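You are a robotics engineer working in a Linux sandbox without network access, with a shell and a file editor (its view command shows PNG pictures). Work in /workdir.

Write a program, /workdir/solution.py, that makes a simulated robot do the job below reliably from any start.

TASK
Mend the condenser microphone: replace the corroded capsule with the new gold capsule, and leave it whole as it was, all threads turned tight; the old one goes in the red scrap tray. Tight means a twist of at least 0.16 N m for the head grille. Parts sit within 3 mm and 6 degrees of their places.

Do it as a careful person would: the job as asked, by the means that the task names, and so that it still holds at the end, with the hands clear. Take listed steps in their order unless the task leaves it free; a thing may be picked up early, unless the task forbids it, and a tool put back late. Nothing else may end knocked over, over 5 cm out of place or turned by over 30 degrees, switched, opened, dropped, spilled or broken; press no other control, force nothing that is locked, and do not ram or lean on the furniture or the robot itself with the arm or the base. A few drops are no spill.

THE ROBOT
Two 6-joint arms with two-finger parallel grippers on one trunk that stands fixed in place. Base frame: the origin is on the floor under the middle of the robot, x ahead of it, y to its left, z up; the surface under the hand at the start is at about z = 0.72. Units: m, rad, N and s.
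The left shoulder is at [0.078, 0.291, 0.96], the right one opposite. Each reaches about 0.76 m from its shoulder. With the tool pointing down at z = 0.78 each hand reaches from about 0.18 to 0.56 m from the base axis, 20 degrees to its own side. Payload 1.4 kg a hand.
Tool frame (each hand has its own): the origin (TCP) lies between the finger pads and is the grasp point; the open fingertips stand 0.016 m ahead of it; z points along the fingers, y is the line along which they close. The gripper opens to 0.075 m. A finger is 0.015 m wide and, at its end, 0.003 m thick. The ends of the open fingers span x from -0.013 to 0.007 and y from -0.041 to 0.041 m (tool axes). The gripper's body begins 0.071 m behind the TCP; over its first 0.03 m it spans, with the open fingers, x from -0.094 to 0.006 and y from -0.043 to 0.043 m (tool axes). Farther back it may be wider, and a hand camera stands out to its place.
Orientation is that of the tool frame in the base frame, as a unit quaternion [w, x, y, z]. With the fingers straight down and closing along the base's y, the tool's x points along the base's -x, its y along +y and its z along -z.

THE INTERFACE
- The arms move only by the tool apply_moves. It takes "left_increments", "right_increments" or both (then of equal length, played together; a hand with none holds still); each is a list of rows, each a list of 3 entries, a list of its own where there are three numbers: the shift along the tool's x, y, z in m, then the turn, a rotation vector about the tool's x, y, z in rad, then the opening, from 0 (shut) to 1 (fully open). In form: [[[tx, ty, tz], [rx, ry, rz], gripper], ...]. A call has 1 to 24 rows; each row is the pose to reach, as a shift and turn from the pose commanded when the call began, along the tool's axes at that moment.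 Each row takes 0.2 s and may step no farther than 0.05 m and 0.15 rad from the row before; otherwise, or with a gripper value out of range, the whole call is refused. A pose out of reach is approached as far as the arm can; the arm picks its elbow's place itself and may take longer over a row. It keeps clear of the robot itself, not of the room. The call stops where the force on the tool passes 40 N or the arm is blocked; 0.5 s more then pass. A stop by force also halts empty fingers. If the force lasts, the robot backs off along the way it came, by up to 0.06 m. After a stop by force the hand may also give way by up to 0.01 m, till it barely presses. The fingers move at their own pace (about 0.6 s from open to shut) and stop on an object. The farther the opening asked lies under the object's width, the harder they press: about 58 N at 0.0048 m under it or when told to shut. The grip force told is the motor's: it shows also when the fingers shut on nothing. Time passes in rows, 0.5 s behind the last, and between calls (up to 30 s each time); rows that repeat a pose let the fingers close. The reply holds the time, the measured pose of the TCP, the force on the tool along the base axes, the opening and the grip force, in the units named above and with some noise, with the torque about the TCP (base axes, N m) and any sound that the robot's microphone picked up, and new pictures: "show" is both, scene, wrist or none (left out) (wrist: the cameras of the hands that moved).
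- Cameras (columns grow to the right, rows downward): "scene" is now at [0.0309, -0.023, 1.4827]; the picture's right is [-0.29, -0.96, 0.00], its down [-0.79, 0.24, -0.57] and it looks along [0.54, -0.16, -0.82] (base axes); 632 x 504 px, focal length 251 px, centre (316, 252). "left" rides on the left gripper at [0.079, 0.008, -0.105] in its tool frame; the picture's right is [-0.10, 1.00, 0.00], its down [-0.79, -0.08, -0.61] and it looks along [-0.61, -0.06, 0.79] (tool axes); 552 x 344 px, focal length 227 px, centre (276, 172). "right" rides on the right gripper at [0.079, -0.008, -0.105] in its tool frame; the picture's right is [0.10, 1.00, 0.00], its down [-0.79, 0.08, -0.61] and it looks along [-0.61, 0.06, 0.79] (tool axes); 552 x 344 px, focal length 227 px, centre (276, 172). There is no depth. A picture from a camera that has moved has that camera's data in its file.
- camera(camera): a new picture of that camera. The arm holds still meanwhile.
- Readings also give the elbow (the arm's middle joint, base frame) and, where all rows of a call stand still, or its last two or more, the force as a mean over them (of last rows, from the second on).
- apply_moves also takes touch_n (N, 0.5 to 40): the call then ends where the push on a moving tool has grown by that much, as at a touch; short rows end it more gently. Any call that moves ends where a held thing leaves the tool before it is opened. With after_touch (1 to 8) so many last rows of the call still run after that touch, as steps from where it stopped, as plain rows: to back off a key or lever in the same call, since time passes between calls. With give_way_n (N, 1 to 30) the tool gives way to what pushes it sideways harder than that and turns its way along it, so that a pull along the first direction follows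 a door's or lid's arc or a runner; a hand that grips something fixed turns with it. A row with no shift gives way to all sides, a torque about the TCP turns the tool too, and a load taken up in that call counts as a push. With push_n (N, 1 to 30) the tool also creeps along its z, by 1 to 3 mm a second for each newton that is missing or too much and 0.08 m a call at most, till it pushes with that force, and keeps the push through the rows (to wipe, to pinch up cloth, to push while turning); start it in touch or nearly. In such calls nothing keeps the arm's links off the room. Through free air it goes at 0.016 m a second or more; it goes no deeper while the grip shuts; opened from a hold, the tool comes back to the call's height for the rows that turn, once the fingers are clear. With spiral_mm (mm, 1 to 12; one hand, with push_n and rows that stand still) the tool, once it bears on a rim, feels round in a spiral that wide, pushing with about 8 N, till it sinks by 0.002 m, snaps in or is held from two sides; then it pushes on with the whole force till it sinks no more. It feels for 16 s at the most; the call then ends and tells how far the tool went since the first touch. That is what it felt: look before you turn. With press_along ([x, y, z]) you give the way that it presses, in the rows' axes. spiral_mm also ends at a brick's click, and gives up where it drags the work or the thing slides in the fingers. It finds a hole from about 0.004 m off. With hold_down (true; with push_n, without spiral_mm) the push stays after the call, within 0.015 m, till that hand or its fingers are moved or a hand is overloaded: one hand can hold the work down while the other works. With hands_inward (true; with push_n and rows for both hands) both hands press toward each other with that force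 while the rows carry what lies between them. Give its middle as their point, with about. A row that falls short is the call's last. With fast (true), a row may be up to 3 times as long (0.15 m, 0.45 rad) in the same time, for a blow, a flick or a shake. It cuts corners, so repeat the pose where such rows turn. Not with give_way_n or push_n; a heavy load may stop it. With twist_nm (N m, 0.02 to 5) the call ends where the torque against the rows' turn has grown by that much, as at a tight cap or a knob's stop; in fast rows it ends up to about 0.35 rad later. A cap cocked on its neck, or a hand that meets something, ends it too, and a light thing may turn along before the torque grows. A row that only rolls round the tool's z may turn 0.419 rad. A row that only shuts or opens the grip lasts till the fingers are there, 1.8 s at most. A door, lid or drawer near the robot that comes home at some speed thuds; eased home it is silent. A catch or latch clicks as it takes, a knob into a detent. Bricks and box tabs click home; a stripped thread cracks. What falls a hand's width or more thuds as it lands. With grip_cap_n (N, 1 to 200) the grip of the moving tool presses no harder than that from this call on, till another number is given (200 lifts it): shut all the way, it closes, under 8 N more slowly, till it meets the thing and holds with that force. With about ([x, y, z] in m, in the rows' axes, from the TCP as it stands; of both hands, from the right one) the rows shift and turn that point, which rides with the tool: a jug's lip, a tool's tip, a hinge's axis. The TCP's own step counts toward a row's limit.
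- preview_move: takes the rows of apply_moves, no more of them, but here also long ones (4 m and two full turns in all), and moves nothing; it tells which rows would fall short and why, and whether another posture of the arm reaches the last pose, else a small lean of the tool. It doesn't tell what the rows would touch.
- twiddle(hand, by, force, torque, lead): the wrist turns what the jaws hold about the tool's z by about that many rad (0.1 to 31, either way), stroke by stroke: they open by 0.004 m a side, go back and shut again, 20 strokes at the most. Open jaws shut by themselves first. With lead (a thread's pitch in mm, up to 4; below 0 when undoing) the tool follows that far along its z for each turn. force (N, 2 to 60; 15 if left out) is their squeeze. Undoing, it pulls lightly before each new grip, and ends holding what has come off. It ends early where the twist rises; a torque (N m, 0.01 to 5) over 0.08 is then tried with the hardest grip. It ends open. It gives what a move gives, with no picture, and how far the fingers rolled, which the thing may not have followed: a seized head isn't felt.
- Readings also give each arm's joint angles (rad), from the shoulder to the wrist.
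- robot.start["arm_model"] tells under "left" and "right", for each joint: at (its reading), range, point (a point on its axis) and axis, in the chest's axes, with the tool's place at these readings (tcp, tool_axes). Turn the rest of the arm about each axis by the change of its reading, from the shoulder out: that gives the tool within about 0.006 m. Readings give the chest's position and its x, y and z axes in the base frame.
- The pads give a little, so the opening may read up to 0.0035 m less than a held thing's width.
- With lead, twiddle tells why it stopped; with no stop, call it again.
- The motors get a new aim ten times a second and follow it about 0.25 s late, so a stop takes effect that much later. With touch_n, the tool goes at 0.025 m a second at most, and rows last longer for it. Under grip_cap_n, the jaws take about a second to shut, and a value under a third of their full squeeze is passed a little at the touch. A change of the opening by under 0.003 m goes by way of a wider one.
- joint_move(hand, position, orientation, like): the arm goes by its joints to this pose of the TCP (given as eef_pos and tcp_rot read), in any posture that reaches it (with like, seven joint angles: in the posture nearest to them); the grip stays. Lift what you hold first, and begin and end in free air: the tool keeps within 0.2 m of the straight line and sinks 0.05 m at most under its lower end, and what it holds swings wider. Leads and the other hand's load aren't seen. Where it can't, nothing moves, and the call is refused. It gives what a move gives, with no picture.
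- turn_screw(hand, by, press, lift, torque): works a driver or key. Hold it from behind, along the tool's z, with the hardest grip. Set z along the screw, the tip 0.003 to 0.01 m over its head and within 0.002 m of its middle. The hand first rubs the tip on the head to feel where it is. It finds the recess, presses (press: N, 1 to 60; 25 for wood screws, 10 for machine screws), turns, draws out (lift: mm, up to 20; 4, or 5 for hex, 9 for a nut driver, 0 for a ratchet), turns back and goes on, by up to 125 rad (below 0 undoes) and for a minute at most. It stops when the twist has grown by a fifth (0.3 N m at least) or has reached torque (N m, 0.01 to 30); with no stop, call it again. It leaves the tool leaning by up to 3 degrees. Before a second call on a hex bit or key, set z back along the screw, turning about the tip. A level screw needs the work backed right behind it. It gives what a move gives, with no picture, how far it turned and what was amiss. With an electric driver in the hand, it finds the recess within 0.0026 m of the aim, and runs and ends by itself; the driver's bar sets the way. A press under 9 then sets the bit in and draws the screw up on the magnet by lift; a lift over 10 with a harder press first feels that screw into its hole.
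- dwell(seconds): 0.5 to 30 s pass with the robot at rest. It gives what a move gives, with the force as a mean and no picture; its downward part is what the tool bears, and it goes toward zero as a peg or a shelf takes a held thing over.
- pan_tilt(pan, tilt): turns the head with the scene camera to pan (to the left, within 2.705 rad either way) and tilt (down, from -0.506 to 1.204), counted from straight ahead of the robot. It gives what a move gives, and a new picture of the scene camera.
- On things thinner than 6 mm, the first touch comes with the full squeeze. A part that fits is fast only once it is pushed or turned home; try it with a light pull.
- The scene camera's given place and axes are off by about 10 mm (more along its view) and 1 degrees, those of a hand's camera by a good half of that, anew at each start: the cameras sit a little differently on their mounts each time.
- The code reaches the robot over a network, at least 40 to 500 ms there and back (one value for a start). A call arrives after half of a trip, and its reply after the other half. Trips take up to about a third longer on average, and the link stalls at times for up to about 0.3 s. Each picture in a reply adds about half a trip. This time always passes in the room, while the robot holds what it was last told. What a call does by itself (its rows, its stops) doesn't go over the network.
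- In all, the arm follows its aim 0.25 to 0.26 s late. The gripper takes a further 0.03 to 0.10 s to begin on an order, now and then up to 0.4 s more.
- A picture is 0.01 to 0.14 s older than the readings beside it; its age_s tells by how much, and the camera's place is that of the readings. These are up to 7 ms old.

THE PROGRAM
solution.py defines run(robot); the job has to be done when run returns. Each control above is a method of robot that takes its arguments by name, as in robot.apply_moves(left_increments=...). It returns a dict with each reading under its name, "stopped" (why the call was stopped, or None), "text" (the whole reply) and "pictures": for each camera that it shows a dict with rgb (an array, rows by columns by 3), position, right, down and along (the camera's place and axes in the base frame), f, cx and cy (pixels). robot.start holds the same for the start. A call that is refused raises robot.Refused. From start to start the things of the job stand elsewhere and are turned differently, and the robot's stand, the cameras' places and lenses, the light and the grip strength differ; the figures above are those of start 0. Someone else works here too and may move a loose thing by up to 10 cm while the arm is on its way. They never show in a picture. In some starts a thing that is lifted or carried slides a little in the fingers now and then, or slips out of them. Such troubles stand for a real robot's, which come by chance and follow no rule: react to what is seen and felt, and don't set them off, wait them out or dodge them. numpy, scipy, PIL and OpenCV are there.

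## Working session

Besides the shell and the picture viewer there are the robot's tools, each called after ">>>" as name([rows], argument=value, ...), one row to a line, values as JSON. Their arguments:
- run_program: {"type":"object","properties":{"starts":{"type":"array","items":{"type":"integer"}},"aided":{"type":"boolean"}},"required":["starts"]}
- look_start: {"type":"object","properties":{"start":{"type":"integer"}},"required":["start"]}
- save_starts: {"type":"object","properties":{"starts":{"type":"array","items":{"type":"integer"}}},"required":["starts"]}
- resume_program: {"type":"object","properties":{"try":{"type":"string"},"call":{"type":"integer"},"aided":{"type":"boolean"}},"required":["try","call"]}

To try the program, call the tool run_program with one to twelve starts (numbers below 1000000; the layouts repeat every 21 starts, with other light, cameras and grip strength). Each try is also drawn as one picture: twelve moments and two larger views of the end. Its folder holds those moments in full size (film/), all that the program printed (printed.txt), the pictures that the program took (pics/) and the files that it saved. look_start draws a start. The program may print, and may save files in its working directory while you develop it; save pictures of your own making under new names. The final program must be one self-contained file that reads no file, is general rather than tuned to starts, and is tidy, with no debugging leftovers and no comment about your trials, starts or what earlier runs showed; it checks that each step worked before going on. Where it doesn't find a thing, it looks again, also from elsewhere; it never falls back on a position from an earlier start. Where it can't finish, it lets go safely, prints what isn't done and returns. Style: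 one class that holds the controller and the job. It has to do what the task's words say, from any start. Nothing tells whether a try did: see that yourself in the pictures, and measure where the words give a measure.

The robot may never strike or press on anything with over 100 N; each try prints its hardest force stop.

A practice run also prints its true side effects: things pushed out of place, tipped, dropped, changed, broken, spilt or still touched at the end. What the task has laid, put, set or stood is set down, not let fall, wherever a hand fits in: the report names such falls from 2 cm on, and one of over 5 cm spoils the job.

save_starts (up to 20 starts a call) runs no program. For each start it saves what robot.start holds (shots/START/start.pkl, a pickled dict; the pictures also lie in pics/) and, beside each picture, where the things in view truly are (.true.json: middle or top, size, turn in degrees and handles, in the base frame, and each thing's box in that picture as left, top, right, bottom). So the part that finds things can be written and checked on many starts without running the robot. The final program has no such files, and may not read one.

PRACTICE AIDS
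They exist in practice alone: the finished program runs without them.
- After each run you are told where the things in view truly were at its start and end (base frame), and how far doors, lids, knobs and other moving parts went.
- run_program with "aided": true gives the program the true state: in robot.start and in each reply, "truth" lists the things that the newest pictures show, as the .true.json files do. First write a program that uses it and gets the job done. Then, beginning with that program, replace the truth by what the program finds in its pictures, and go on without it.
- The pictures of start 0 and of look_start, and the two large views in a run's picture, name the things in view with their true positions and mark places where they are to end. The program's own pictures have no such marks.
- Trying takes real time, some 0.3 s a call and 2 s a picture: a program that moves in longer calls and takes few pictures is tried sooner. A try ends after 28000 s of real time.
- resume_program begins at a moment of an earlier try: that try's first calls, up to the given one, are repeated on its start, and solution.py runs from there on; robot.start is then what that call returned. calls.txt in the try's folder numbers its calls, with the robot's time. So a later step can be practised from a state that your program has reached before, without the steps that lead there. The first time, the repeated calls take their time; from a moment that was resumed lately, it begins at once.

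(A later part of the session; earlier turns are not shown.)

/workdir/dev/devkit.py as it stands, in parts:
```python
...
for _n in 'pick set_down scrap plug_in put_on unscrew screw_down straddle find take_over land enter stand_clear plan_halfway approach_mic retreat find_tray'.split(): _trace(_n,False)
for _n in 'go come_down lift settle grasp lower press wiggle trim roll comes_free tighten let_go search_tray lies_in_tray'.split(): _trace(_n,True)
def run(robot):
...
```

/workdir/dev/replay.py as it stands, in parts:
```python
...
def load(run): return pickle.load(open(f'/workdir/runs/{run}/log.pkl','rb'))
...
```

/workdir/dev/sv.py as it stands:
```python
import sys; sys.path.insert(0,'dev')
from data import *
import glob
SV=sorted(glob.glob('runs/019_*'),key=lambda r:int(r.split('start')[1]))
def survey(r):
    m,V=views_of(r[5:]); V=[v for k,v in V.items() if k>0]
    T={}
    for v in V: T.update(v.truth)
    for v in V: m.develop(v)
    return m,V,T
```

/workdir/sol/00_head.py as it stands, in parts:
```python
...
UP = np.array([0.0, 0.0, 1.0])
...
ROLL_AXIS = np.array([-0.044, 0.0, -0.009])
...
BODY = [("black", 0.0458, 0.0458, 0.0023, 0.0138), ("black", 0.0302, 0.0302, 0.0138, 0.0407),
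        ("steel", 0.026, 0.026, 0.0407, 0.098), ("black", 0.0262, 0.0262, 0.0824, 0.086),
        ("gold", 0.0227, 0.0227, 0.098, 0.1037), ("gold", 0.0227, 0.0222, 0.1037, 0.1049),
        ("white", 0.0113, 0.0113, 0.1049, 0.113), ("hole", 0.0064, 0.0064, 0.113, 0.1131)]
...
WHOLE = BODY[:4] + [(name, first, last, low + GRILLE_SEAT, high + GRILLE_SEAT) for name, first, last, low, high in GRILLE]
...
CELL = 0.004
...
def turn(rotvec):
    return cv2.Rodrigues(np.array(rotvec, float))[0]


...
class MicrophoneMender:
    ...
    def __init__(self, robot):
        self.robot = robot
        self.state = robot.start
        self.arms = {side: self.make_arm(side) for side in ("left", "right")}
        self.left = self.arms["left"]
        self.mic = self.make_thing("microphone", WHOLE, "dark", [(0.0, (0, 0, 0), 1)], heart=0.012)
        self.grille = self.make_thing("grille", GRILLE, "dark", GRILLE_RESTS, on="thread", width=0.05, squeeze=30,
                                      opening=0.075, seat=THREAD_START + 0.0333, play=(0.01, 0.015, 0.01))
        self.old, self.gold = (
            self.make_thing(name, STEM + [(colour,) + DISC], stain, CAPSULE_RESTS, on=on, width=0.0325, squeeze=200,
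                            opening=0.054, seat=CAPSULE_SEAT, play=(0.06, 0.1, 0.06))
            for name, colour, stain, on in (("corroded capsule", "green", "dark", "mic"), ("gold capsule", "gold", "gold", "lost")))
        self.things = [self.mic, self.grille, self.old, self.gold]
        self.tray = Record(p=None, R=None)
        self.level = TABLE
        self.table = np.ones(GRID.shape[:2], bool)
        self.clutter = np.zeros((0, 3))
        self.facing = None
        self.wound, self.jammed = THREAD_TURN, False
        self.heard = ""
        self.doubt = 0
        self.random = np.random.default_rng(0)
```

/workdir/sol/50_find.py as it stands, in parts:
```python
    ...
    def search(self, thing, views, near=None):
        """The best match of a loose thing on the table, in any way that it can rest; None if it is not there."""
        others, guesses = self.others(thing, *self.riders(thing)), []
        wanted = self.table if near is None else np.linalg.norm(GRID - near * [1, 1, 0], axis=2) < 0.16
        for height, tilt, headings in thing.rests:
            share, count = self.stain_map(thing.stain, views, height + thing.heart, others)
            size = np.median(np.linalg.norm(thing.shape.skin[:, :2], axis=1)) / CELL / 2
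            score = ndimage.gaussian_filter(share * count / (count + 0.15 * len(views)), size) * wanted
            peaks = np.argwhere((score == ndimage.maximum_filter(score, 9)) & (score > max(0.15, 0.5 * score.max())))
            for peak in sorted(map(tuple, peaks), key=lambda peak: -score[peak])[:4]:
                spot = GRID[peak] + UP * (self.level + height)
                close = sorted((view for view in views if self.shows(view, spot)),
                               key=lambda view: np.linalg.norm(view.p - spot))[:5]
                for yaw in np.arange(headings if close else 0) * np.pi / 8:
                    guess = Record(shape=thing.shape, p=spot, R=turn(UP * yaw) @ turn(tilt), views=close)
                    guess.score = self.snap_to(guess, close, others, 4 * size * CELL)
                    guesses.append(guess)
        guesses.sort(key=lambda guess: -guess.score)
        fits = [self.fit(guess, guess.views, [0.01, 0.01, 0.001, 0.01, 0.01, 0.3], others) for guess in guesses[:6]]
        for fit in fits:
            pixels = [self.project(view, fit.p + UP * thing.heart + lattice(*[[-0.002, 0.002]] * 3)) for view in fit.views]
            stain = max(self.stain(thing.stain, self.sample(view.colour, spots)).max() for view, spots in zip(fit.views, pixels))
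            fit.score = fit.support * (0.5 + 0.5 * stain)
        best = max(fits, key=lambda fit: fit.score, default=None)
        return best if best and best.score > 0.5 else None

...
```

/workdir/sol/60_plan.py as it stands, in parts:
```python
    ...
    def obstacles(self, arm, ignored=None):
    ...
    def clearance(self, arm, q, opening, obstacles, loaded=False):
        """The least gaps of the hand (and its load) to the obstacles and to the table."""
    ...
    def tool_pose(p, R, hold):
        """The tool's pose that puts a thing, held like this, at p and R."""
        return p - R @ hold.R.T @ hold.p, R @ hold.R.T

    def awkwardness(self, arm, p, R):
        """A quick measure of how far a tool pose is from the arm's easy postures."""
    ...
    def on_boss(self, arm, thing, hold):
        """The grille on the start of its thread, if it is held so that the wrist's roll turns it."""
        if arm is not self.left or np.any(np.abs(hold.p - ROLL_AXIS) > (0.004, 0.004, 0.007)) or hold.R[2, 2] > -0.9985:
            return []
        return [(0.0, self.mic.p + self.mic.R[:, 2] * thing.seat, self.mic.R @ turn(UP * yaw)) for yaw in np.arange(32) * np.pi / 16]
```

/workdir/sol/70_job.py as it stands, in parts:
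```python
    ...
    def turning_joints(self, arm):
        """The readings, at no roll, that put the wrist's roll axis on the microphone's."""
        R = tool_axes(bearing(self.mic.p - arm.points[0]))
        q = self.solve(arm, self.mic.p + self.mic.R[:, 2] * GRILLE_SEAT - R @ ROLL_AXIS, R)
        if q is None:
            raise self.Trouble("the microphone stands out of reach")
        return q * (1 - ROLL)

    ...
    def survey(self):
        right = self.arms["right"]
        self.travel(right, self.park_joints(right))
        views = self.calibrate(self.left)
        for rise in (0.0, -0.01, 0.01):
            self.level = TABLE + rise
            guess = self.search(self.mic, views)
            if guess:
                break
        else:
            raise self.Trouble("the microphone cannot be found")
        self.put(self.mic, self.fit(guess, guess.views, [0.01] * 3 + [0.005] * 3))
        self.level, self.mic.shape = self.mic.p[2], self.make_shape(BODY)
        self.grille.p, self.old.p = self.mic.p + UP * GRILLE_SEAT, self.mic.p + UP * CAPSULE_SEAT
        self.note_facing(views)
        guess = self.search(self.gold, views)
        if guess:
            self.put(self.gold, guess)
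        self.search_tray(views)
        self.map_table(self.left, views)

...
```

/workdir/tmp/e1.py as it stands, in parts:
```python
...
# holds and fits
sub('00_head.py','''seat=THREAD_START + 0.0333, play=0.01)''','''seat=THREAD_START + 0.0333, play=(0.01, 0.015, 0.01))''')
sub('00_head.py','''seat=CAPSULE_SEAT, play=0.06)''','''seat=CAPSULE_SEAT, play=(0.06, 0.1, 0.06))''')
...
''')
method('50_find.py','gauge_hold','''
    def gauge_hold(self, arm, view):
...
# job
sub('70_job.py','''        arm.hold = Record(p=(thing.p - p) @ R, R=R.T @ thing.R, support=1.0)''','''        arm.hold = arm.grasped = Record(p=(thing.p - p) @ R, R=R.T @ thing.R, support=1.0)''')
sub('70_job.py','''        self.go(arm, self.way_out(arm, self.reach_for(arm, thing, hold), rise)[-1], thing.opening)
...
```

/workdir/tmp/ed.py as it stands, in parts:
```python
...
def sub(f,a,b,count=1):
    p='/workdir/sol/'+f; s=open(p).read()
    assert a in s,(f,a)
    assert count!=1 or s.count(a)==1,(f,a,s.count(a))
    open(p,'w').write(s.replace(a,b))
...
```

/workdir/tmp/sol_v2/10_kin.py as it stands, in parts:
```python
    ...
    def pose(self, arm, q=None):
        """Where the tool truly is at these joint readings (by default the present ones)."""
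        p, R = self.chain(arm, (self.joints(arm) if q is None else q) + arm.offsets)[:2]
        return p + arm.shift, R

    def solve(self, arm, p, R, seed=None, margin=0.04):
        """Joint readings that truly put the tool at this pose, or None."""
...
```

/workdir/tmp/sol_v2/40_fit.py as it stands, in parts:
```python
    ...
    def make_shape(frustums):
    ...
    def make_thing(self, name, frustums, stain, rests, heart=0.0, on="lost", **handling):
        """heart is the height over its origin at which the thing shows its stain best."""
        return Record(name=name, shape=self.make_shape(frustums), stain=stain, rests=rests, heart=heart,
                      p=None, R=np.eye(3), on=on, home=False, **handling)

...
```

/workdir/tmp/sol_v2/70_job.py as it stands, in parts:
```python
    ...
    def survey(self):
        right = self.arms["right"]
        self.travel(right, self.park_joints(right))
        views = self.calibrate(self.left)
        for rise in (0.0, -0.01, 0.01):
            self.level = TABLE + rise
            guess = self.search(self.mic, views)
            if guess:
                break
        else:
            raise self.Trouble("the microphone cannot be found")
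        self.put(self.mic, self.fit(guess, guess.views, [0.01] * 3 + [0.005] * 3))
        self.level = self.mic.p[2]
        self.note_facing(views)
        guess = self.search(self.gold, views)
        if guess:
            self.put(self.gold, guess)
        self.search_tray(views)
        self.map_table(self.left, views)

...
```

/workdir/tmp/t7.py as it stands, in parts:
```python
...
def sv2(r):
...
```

```bash
cd /workdir && time python tmp/t7.py 2>&1 | cut -c1-260
```

```text
runs/019_start0 [0.3397 0.1277 0.7175] [0.4561 0.093  0.749 ] 1
   turn [ 0.55    0.3508  1.9748  0.8567  1.5433 -0.    ] hover [ 0.55    0.2436  1.7964  1.1423  1.5433 -0.    ] lean0.00 sw-0.00 roll-0.02
   aside [0.3    0.28   0.7508] 0.8807507761872798 lean0.00 sw0.00 roll0.99 0.0
   old right cost 0.73 t5.5 hold 0.004 up [-0.34  0.   -0.94] pick lean0.35 sw-0.05 roll0.15 put lean-0.20 sw0.00 roll-0.00 [ 0.456 -0.24   0.751] tilt 0.55 yaw -39
   gold left cost 1.26 t0.2 hold 0.004 up [-0.05  0.   -1.  ] pick lean0.01 sw0.05 roll-1.31 put lean-0.01 sw0.04 roll-1.39 [0.342 0.127 0.855] tilt 0.02 yaw 0
   grille left cost 0.95 t0.3 hold -0.009 up [ 0.  0. -1.] pick lean0.00 sw0.00 roll1.27 put lean-0.01 sw-0.01 roll0.05 [0.342 0.127 0.854] tilt 0.02 yaw 53
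runs/019_start1 [0.4688 0.2719 0.7175] [0.5811 0.3684 0.7482] 3
   turn [ 0.065   0.6282  1.5399  0.942   1.5551 -0.    ] hover [ 0.065   0.5554  1.35    1.2047  1.5551 -0.    ] lean0.00 sw-0.00 roll-0.01
   aside [0.38   0.14   0.7508] 0.1308627531788667 lean0.00 sw0.00 roll-0.02 0.0
   old left cost 0.60 t0.2 hold 0.004 up [-0.05  0.   -1.  ] pick lean0.05 sw0.00 roll-0.07 put lean0.70 sw0.00 roll-0.00 [ 0.468 -0.104  0.75 ] tilt 0.65 yaw -45
   gold left cost 0.65 t0.1 hold 0.004 up [-0.34  0.   -0.94] pick lean0.19 sw-0.30 roll1.00 put lean0.33 sw0.01 roll-0.06 [0.471 0.273 0.855] tilt 0.02 yaw 0
   grille left cost 0.65 t0.1 hold -0.009 up [ 0.  0. -1.] pick lean0.00 sw0.00 roll-0.08 put lean-0.02 sw-0.01 roll-0.29 [0.471 0.273 0.854] tilt 0.02 yaw -79
runs/019_start3 [0.5227 0.2098 0.7142] [0.5334 0.4209 0.7458] 2
   turn [0.1898 0.8776 1.11   1.1442 1.5715 0.    ] hover [0.1898 0.8542 0.8537 1.424  1.5715 0.    ] lean-0.00 sw0.00 roll0.09
   aside [0.36   0.14   0.7475] 0.1707166669807489 lean-0.00 sw0.00 roll0.20 0.0
   old left cost 0.63 t0.3 hold 0.004 up [-0.2   0.   -0.98] pick lean0.20 sw-0.02 roll0.09 put lean0.70 sw0.00 roll0.00 [0.54  0.06  0.748] tilt 0.5 yaw -11
   gold left cost 0.71 t0.1 hold 0.004 up [-0.34  0.   -0.94] pick lean0.15 sw0.32 roll-1.12 put lean0.34 sw-0.04 roll0.08 [0.524 0.211 0.852] tilt 0.01 yaw 0
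   grille left cost 0.63 t0.1 hold -0.009 up [ 0.  0. -1.] pick lean0.00 sw0.00 roll-0.11 put lean-0.01 sw-0.01 roll0.01 [0.524 0.211 0.851] tilt 0.01 yaw -85
runs/019_start5 [0.4795 0.0369 0.7211] [ 0.4562 -0.0672  0.753 ] -2
   turn [ 0.558   1.0108  0.8513  1.2072  1.6259 -0.    ] hover [ 0.5579  0.8798  0.8     1.2966  1.6258 -0.0001] lean0.09 sw-0.00 roll-0.02
   aside [0.34   0.14   0.7544] 0.23836187017722008 lean0.00 sw0.00 roll0.02 0.0
   old right cost 0.82 t2.0 hold 0.004 up [-0.48  0.   -0.88] pick lean0.37 sw-0.34 roll0.72 put lean-0.20 sw-0.00 roll-0.00 [ 0.456 -0.312  0.753] tilt 0.7 yaw 4
   gold left cost 1.23 t0.3 hold 0.004 up [-0.34  0.   -0.94] pick lean0.35 sw-0.02 roll0.06 put lean0.31 sw0.15 roll-0.43 [0.481 0.037 0.859] tilt 0.01 yaw 0
   grille left cost 0.71 t0.3 hold -0.009 up [ 0.  0. -1.] pick lean0.00 sw0.00 roll-0.15 put lean-0.01 sw-0.01 roll-0.61 [0.481 0.037 0.858] tilt 0.01 yaw -62
runs/019_start6 [0.4778 0.1071 0.7143] [0.6561 0.253  0.7456] 1
   turn [0.4307 0.8275 1.2052 1.1073 1.5433 0.    ] hover [ 0.4307  0.7891  0.9734  1.3775  1.5433 -0.    ] lean0.00 sw-0.00 roll0.01
   aside [0.36   0.22   0.7476] 0.3734171722411409 lean0.00 sw-0.00 roll0.21 0.0
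   old right cost 1.20 t2.7 hold 0.004 up [-0.72  0.   -0.7 ] pick lean0.79 sw-0.15 roll0.15 put lean0.25 sw0.00 roll0.00 [ 0.556 -0.256  0.748] tilt 0.55 yaw -27
   gold left cost 3.34 t1.5 hold 0.004 up [-0.05 -0.39 -0.92] pick lean0.40 sw0.07 roll-1.61 put lean0.35 sw-0.18 roll-1.04 [0.48  0.107 0.852] tilt 0.01 yaw 0
   grille left cost 0.63 t0.2 hold -0.009 up [ 0.  0. -1.] pick lean0.00 sw0.00 roll0.15 put lean-0.01 sw-0.01 roll-0.04 [0.48  0.107 0.851] tilt 0.01 yaw 58
runs/019_start10 [0.5408 0.2153 0.7093] [0.5031 0.4277 0.7423] -2
   turn [ 0.173   0.9738  0.9487  1.2231  1.6083 -0.    ] hover [ 0.173   0.8938  0.8     1.403   1.6082 -0.    ] lean0.05 sw-0.00 roll-0.02
   aside [0.38   0.14   0.7426] 0.1153672649097448 lean0.00 sw-0.00 roll0.10 0.0
   old left cost 0.59 t0.2 hold 0.004 up [-0.2   0.   -0.98] pick lean0.19 sw-0.06 roll0.31 put lean0.70 sw-0.00 roll0.00 [ 0.448 -0.16   0.744] tilt 0.5 yaw -22
   gold left cost 1.28 t0.3 hold 0.004 up [-0.48  0.   -0.88] pick lean0.24 sw0.43 roll-1.05 put lean0.46 sw-0.15 roll0.28 [0.543 0.216 0.847] tilt 0.02 yaw 0
   grille left cost 0.63 t0.2 hold -0.009 up [ 0.  0. -1.] pick lean0.00 sw0.00 roll-0.08 put lean-0.02 sw-0.00 roll0.03 [0.543 0.216 0.846] tilt 0.02 yaw -73
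runs/019_start14 [0.3085 0.1735 0.7211] [0.4135 0.1956 0.7285] None
   turn [ 0.4653  0.1735  2.1906  0.7199  1.6008 -0.    ] hover [0.4653 0.0538 2.0007 1.0295 1.6008 0.    ] lean0.00 sw0.00 roll-0.02
   aside [0.38   0.44   0.7544] 1.2351903992787872 lean0.00 sw0.00 roll0.09 0.1
   old left cost 0.64 t0.3 hold 0.004 up [ 0.1  0.  -1. ] pick lean-0.08 sw-0.07 roll-0.72 put lean0.70 sw0.00 roll-0.00 [ 0.44  -0.024  0.751] tilt 0.8 yaw -54
   gold left cost 9.31 t1.0 hold 0.011 up [-0.95  0.   -0.32] pick lean-0.10 sw0.43 roll1.34 put lean1.09 sw-0.74 roll0.36 [0.31  0.174 0.859] tilt 0.01 yaw -90
   gold2 left cost 0.81 t0.1 hold 0.004 up [-0.2   0.   -0.98] pick lean0.12 sw-0.16 roll0.85 put lean0.14 sw0.12 roll-0.71 [0.31  0.174 0.859] tilt 0.01 yaw 0
   grille left cost 0.65 t0.2 hold -0.009 up [ 0.  0. -1.] pick lean0.00 sw0.00 roll0.02 put lean-0.01 sw-0.01 roll-0.32 [0.31  0.174 0.858] tilt 0.01 yaw 87
runs/019_start15 [0.5579 0.1806 0.7113] [0.5822 0.0925 0.745 ] 2
   turn [0.2342 1.1395 0.6365 1.4181 1.5677 0.    ] hover [0.2342 0.9865 0.6365 1.4711 1.5678 0.    ] lean0.10 sw0.00 roll0.01
   aside [0.36   0.16   0.7446] 0.17276246035171006 lean0.00 sw0.00 roll-0.22 0.0
   old right cost 4.11 t2.3 hold 0.004 up [-0.59  0.56 -0.58] pick lean0.90 sw-0.39 roll1.06 put lean0.25 sw0.00 roll0.00 [ 0.58  -0.264  0.741] tilt 0.79 yaw 17
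   gold left cost 3.11 t1.3 hold 0.004 up [-0.47  0.2  -0.86] pick lean0.44 sw0.31 roll-0.19 put lean0.50 sw0.17 roll0.09 [0.559 0.181 0.849] tilt 0.01 yaw 0
   grille NONE 1.9
runs/019_start19 [0.5075 0.0835 0.7116] [0.3484 0.2981 0.7472] -3
   turn [0.4464 1.0213 0.8406 1.2406 1.5689 0.    ] hover [0.4465 0.8852 0.8    1.3278 1.569  0.    ] lean0.09 sw-0.00 roll0.01
   aside [0.34   0.08   0.7449] 0.4286863570907873 lean0.00 sw-0.00 roll0.21 0.0
   old left cost 0.68 t0.2 hold 0.004 up [-0.2   0.   -0.98] pick lean0.14 sw0.14 roll-0.78 put lean0.70 sw0.00 roll0.00 [ 0.496 -0.164  0.746] tilt 0.5 yaw -66
   gold left cost 0.65 t0.1 hold 0.004 up [-0.34  0.   -0.94] pick lean0.25 sw-0.24 roll0.74 put lean0.24 sw0.23 roll-0.76 [0.51  0.085 0.849] tilt 0.02 yaw 0
   grille left cost 0.83 t0.3 hold -0.009 up [ 0.  0. -1.] pick lean0.00 sw0.00 roll0.14 put lean-0.01 sw-0.02 roll-0.70 [0.51  0.085 0.848] tilt 0.02 yaw -75
runs/019_start20 [0.3523 0.1607 0.7209] [0.452  0.4328 0.7521] -1
   turn [ 0.4386  0.3247  1.9902  0.7479  1.5539 -0.    ] hover [0.4386 0.2191 1.8077 1.036  1.5539 0.    ] lean-0.00 sw0.00 roll-0.04
   aside [0.5    0.1    0.7542] 0.6271558861507565 lean0.00 sw0.00 roll0.41 0.0
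   old left cost 1.08 t0.7 hold 0.004 up [-0.05  0.   -1.  ] pick lean0.04 sw-0.02 roll0.50 put lean0.70 sw-0.00 roll0.00 [ 0.476 -0.183  0.753] tilt 0.65 yaw 5
   gold left cost 0.49 t0.1 hold 0.004 up [-0.34  0.   -0.94] pick lean0.31 sw-0.15 roll0.42 put lean0.30 sw-0.18 roll0.48 [0.354 0.162 0.859] tilt 0.02 yaw 0
   grille left cost 0.73 t0.2 hold -0.009 up [ 0.  0. -1.] pick lean0.00 sw0.00 roll0.39 put lean-0.01 sw-0.01 roll0.62 [0.354 0.162 0.857] tilt 0.02 yaw -70
runs/019_start26 [0.4792 0.0378 0.723 ] [ 0.4557 -0.0659  0.7548] 0
   turn [ 0.5577  1.0061  0.8618  1.2022  1.6262 -0.    ] hover [ 0.5576  0.8803  0.8     1.2991  1.626  -0.    ] lean0.09 sw0.00 roll-0.02
   aside [0.34   0.14   0.7563] 0.23855148549662597 lean0.00 sw0.00 roll0.02 0.0
   old right cost 0.84 t1.4 hold 0.004 up [-0.48  0.   -0.88] pick lean0.37 sw-0.34 roll0.72 put lean-0.20 sw0.00 roll0.00 [ 0.456 -0.312  0.755] tilt 0.7 yaw 4
   gold left cost 2.22 t0.4 hold 0.004 up [-0.34  0.   -0.94] pick lean0.33 sw-0.14 roll0.38 put lean0.31 sw0.15 roll-0.43 [0.48  0.038 0.861] tilt 0.0 yaw 0
   grille left cost 0.66 t0.2 hold -0.009 up [ 0.  0. -1.] pick lean0.00 sw0.00 roll-0.15 put lean-0.00 sw-0.00 roll-0.40 [0.48  0.038 0.86 ] tilt 0.0 yaw -73
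runs/019_start27 [0.4767 0.1075 0.7153] [0.6545 0.2527 0.7469] 0
   turn [0.4303 0.8238 1.2111 1.1051 1.5437 0.    ] hover [ 0.4303  0.7845  0.9804  1.375   1.5437 -0.    ] lean0.00 sw-0.00 roll0.01
   aside [0.34   0.18   0.7486] 0.2888258792658723 lean0.00 sw-0.00 roll0.04 0.0
   old right cost 1.17 t2.1 hold 0.004 up [-0.72  0.   -0.7 ] pick lean0.79 sw-0.15 roll0.15 put lean0.25 sw-0.00 roll0.00 [ 0.556 -0.256  0.749] tilt 0.55 yaw -27
   gold left cost 3.33 t1.0 hold 0.004 up [-0.32 -0.39 -0.87] pick lean0.40 sw0.34 roll-1.55 put lean0.51 sw0.08 roll-1.05 [0.478 0.108 0.853] tilt 0.01 yaw 0
   grille left cost 0.63 t0.1 hold -0.009 up [ 0.  0. -1.] pick lean0.00 sw0.00 roll-0.01 put lean-0.01 sw-0.01 roll-0.04 [0.478 0.108 0.852] tilt 0.01 yaw 58
real	1m15.980s
user	1m15.621s
sys	0m0.843s
```

```bash
cd /workdir && cat > tmp/t8.py <<'EOF'
import sys; sys.path.insert(0,'tmp'); sys.path.insert(0,'dev')
from t7 import *
m,V,T=sv2('runs/019_start15'); L=m.left
print(L.points, L.limits, L.offsets)
m.mic.shape=m.make_shape(BODY)
q=m.turning_joints(L); p,R=m.pose(L,q); hold=Record(p=ROLL_AXIS,R=R.T)
ob=m.obstacles(L,m.grille)
for c,p,R in m.on_boss(L,m.grille,hold)[::2]:
    tool=m.tool_pose(p,R,hold); a=m.awkwardness(L,*tool); qq=m.solve(L,*tool,margin=0.08)
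    wrist=np.linalg.norm(tool[0] + tool[1] @ [-0.044, 0, -0.166] - L.points[0] - 0.04 * UP)
    print(round(a,2),round(wrist,3),qq, qq is not None and m.clearance(L,qq,0.066,ob))
EOF
python tmp/t8.py; ls runs/023_start15; grep -c . runs/022_start15/dev.txt
```

```text
[[0.0603 0.3002 0.9192]
 [0.0798 0.2957 0.9601]
 [0.1211 0.2861 1.2207]
 [0.3662 0.2291 1.2382]
 [0.4051 0.22   1.1645]
 [0.3668 0.2288 1.1289]] [[-2.5831  3.0194]
 [-1.5359  2.0595]
 [ 0.0349  3.0543]
 [-1.5359  1.5359]
 [ 0.0349  3.1067]
 [-2.0595  2.0595]] [ 0.      0.0092  0.0029 -0.0647  0.0031 -0.0089]
0.08 0.517 None False
0.11 0.517 None False
0.22 0.517 None False
0.39 0.517 None False
0.62 0.517 None False
0.9 0.517 None False
inf 0.517 None False
inf 0.517 None False
inf 0.517 None False
inf 0.517 None False
inf 0.517 None False
0.92 0.517 None False
0.63 0.517 None False
0.4 0.517 None False
0.23 0.517 None False
0.12 0.517 None False
calls.txt
dev.txt
film
film.png
log.pkl
pics
printed.txt
solution.py
653
```

```bash
cd /workdir && cat > tmp/r1.py <<'EOF'
import json,glob,pickle,numpy as np
for s in range(21):
    T={}
    for f in glob.glob(f'shots/{s}/pics/*.true.json'):
        d=json.load(open(f)); d=d if isinstance(d,list) else d.get('things',d)
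        for t in d:
            if 'centre' in t: T[t['name']]=t
    st=pickle.load(open(f'shots/{s}/start.pkl','rb'))
    m=st['arm_model']['left']; sh=np.array(m['point'][0])+st['chest position']
    c=np.array(T['microphone body']['centre']) if 'microphone body' in T else None
    g=T.get('gold capsule',{}).get('centre'); tr=[t['centre'] for n,t in T.items() if 'tray' in n]
    print(s,sh.round(3),c,c is not None and round(np.linalg.norm((c-sh)[:2]),3),'yaw',T.get('microphone body',{}).get('yaw'),'gold',g,'tray',tr)
EOF
python tmp/r1.py; cat runs/022_start3/printed.txt
```

```text
0 [0.06  0.3   0.919] [0.328 0.123 0.777] 0.321 yaw -42.0 gold [0.444, 0.087, 0.744] tray [[0.437, -0.241, 0.732]]
1 [0.06  0.3   0.919] [0.478 0.27  0.777] 0.419 yaw -90.0 gold [0.591, 0.366, 0.744] tray [[0.469, -0.102, 0.732]]
2 [0.06  0.3   0.919] [0.483 0.123 0.777] 0.459 yaw -139.0 gold [0.451, 0.235, 0.744] tray [[0.396, -0.231, 0.732]]
3 [0.06  0.3   0.919] [0.524 0.206 0.777] 0.473 yaw -106.0 gold [0.536, 0.419, 0.744] tray [[0.536, 0.058, 0.732]]
4 [0.06  0.3   0.919] [0.416 0.192 0.777] 0.372 yaw -97.0 gold [0.588, 0.145, 0.744] tray [[0.518, -0.157, 0.732]]
5 [0.06  0.3   0.919] [0.5   0.049 0.777] 0.506 yaw -96.0 gold [0.478, -0.055, 0.744] tray [[0.479, -0.298, 0.732]]
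6 [0.06  0.3   0.919] [0.476 0.1   0.777] 0.461 yaw -58.0 gold [0.655, 0.246, 0.744] tray [[0.546, -0.258, 0.732]]
7 [0.06  0.3   0.919] [0.432 0.167 0.777] 0.395 yaw -85.0 gold [0.524, 0.179, 0.744] tray [[0.45, -0.15, 0.732]]
8 [0.06  0.3   0.919] [0.465 0.126 0.777] 0.441 yaw -133.0 gold [0.445, -0.008, 0.744] tray [[0.441, -0.258, 0.732]]
9 [0.06  0.3   0.919] [0.393 0.142 0.777] 0.369 yaw -80.0 gold [0.466, 0.052, 0.744] tray [[0.446, -0.213, 0.732]]
10 [0.06  0.3   0.919] [0.541 0.224 0.777] 0.487 yaw -118.0 gold [0.503, 0.437, 0.744] tray [[0.445, -0.143, 0.732]]
11 [0.06  0.3   0.919] [0.519 0.148 0.777] 0.484 yaw -58.0 gold [0.546, 0.269, 0.744] tray [[0.523, -0.172, 0.732]]
12 [0.06  0.3   0.919] [0.431 0.137 0.777] 0.405 yaw -145.0 gold [0.481, 0.398, 0.744] tray [[0.413, -0.152, 0.732]]
13 [0.06  0.3   0.919] [0.494 0.219 0.777] 0.442 yaw -44.0 gold [0.401, 0.371, 0.744] tray [[0.414, 0.034, 0.732]]
14 [0.06  0.3   0.919] [0.323 0.179 0.777] 0.29 yaw -76.0 gold [0.43, 0.209, 0.728] tray [[0.454, -0.015, 0.732]]
15 [0.06  0.3   0.919] [0.542 0.181 0.777] 0.496 yaw -103.0 gold [0.567, 0.092, 0.744] tray [[0.56, -0.256, 0.732]]
16 [0.06  0.3   0.919] [0.512 0.148 0.777] 0.477 yaw -99.0 gold [0.542, 0.435, 0.744] tray [[0.484, -0.108, 0.732]]
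17 [0.06  0.3   0.919] [0.499 0.104 0.777] 0.481 yaw -47.0 gold [0.502, 0.306, 0.744] tray [[0.505, -0.162, 0.732]]
18 [0.06  0.3   0.919] [0.5   0.27  0.777] 0.441 yaw -61.0 gold [0.518, 0.128, 0.744] tray []
19 [0.06  0.3   0.919] [0.516 0.084 0.777] 0.505 yaw -71.0 gold [0.358, 0.298, 0.744] tray [[0.5, -0.158, 0.732]]
20 [0.06  0.3   0.919] [0.37  0.159 0.777] 0.341 yaw -144.0 gold [0.472, 0.432, 0.744] tray [[0.496, -0.188, 0.732]]
The corroded capsule is in the scrap tray.
The gold capsule is seated.
The grille is screwed back on tight.
```

```bash
cd /workdir && cat > tmp/e2.py <<'EOF'
import sys; sys.path.insert(0,'tmp')
from ed import *
sub('00_head.py','self.make_thing("microphone", WHOLE,','self.make_thing("microphone", BODY,')
sub('50_find.py','''        wanted = self.table if near is None''','''        shape = self.make_shape(WHOLE) if thing is self.mic and self.grille.on == "thread" else thing.shape
        wanted = self.table if near is None''')
sub('50_find.py','np.linalg.norm(thing.shape.skin[:, :2], axis=1)) / CELL / 2','np.linalg.norm(shape.skin[:, :2], axis=1)) / CELL / 2')
sub('50_find.py','guess = Record(shape=thing.shape, p=spot, R=turn(UP * yaw)','guess = Record(shape=shape, p=spot, R=turn(UP * yaw)')
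sub('70_job.py','self.level, self.mic.shape = self.mic.p[2], self.make_shape(BODY)','self.level = self.mic.p[2]')
EOF
python tmp/e2.py; sed -i "s/for _n in 'go come_down lift settle grasp lower press wiggle trim roll comes_free tighten let_go search_tray lies_in_tray'/for _n in 'go come_down lift settle grasp lower press wiggle trim screw swing comes_free tighten let_go search_tray lies_in_tray'/" dev/devkit.py; dev/mk.sh dev/job.py
```

```text
(no output)
```

>>> run_program(starts=[3,10], aided=true)

```text
start 3: the program ran to its end; ended at 931 s after 336 calls; force stops 0; side effects: none; picture: runs/024_start3/film.png
truly, at the start (base frame, m): microphone body middle [0.524, 0.206, 0.777], turned -106.0 degrees; gold capsule middle [0.536, 0.419, 0.744], turned -11.0 degrees; head grille middle [0.524, 0.206, 0.852], turned -106.0 degrees; red scrap tray top [0.536, 0.058, 0.724], turned 14.0 degrees; red scrap tray middle [0.536, 0.058, 0.732], turned 14.0 degrees; capsule holder middle [0.563, 0.351, 0.729], turned -87.0 degrees
truly, at the end (base frame, m): microphone body middle [0.524, 0.205, 0.777], turned -108.0 degrees; head grille middle [0.524, 0.205, 0.852], turned 74.0 degrees; corroded capsule middle [0.528, 0.059, 0.732], turned -118.0 degrees; red scrap tray top [0.536, 0.058, 0.724], turned 14.0 degrees; capsule holder middle [0.563, 0.351, 0.729], turned -87.0 degrees
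Trying again: the grille is not where it was.
Trying again: the grille does not go onto its thread.
Trying again: the grille does not go onto its thread.
The corroded capsule is in the scrap tray.
The gold capsule is seated.
The grille is screwed back on tight.

start 10: the program ran to its end; ended at 545 s after 214 calls; force stops 0; side effects: none; picture: runs/024_start10/film.png
truly, at the start (base frame, m): microphone body middle [0.541, 0.224, 0.777], turned -118.0 degrees; gold capsule middle [0.503, 0.437, 0.744], turned -11.0 degrees; head grille middle [0.541, 0.224, 0.852], turned -118.0 degrees; red scrap tray top [0.445, -0.143, 0.724], turned -95.0 degrees; red scrap tray middle [0.445, -0.143, 0.732], turned -95.0 degrees; capsule holder middle [0.48, 0.385, 0.729], turned -85.0 degrees
truly, at the end (base frame, m): microphone body middle [0.543, 0.224, 0.777], turned -120.0 degrees; head grille middle [0.543, 0.224, 0.852], turned 7.0 degrees; corroded capsule middle [0.46, -0.139, 0.739], turned -62.0 degrees; red scrap tray top [0.445, -0.143, 0.724], turned -95.0 degrees; capsule holder middle [0.48, 0.385, 0.729], turned -85.0 degrees; red scrap tray middle [0.445, -0.143, 0.732], turned -95.0 degrees
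The corroded capsule is in the scrap tray.
The gold capsule is seated.
The grille is screwed back on tight.
```

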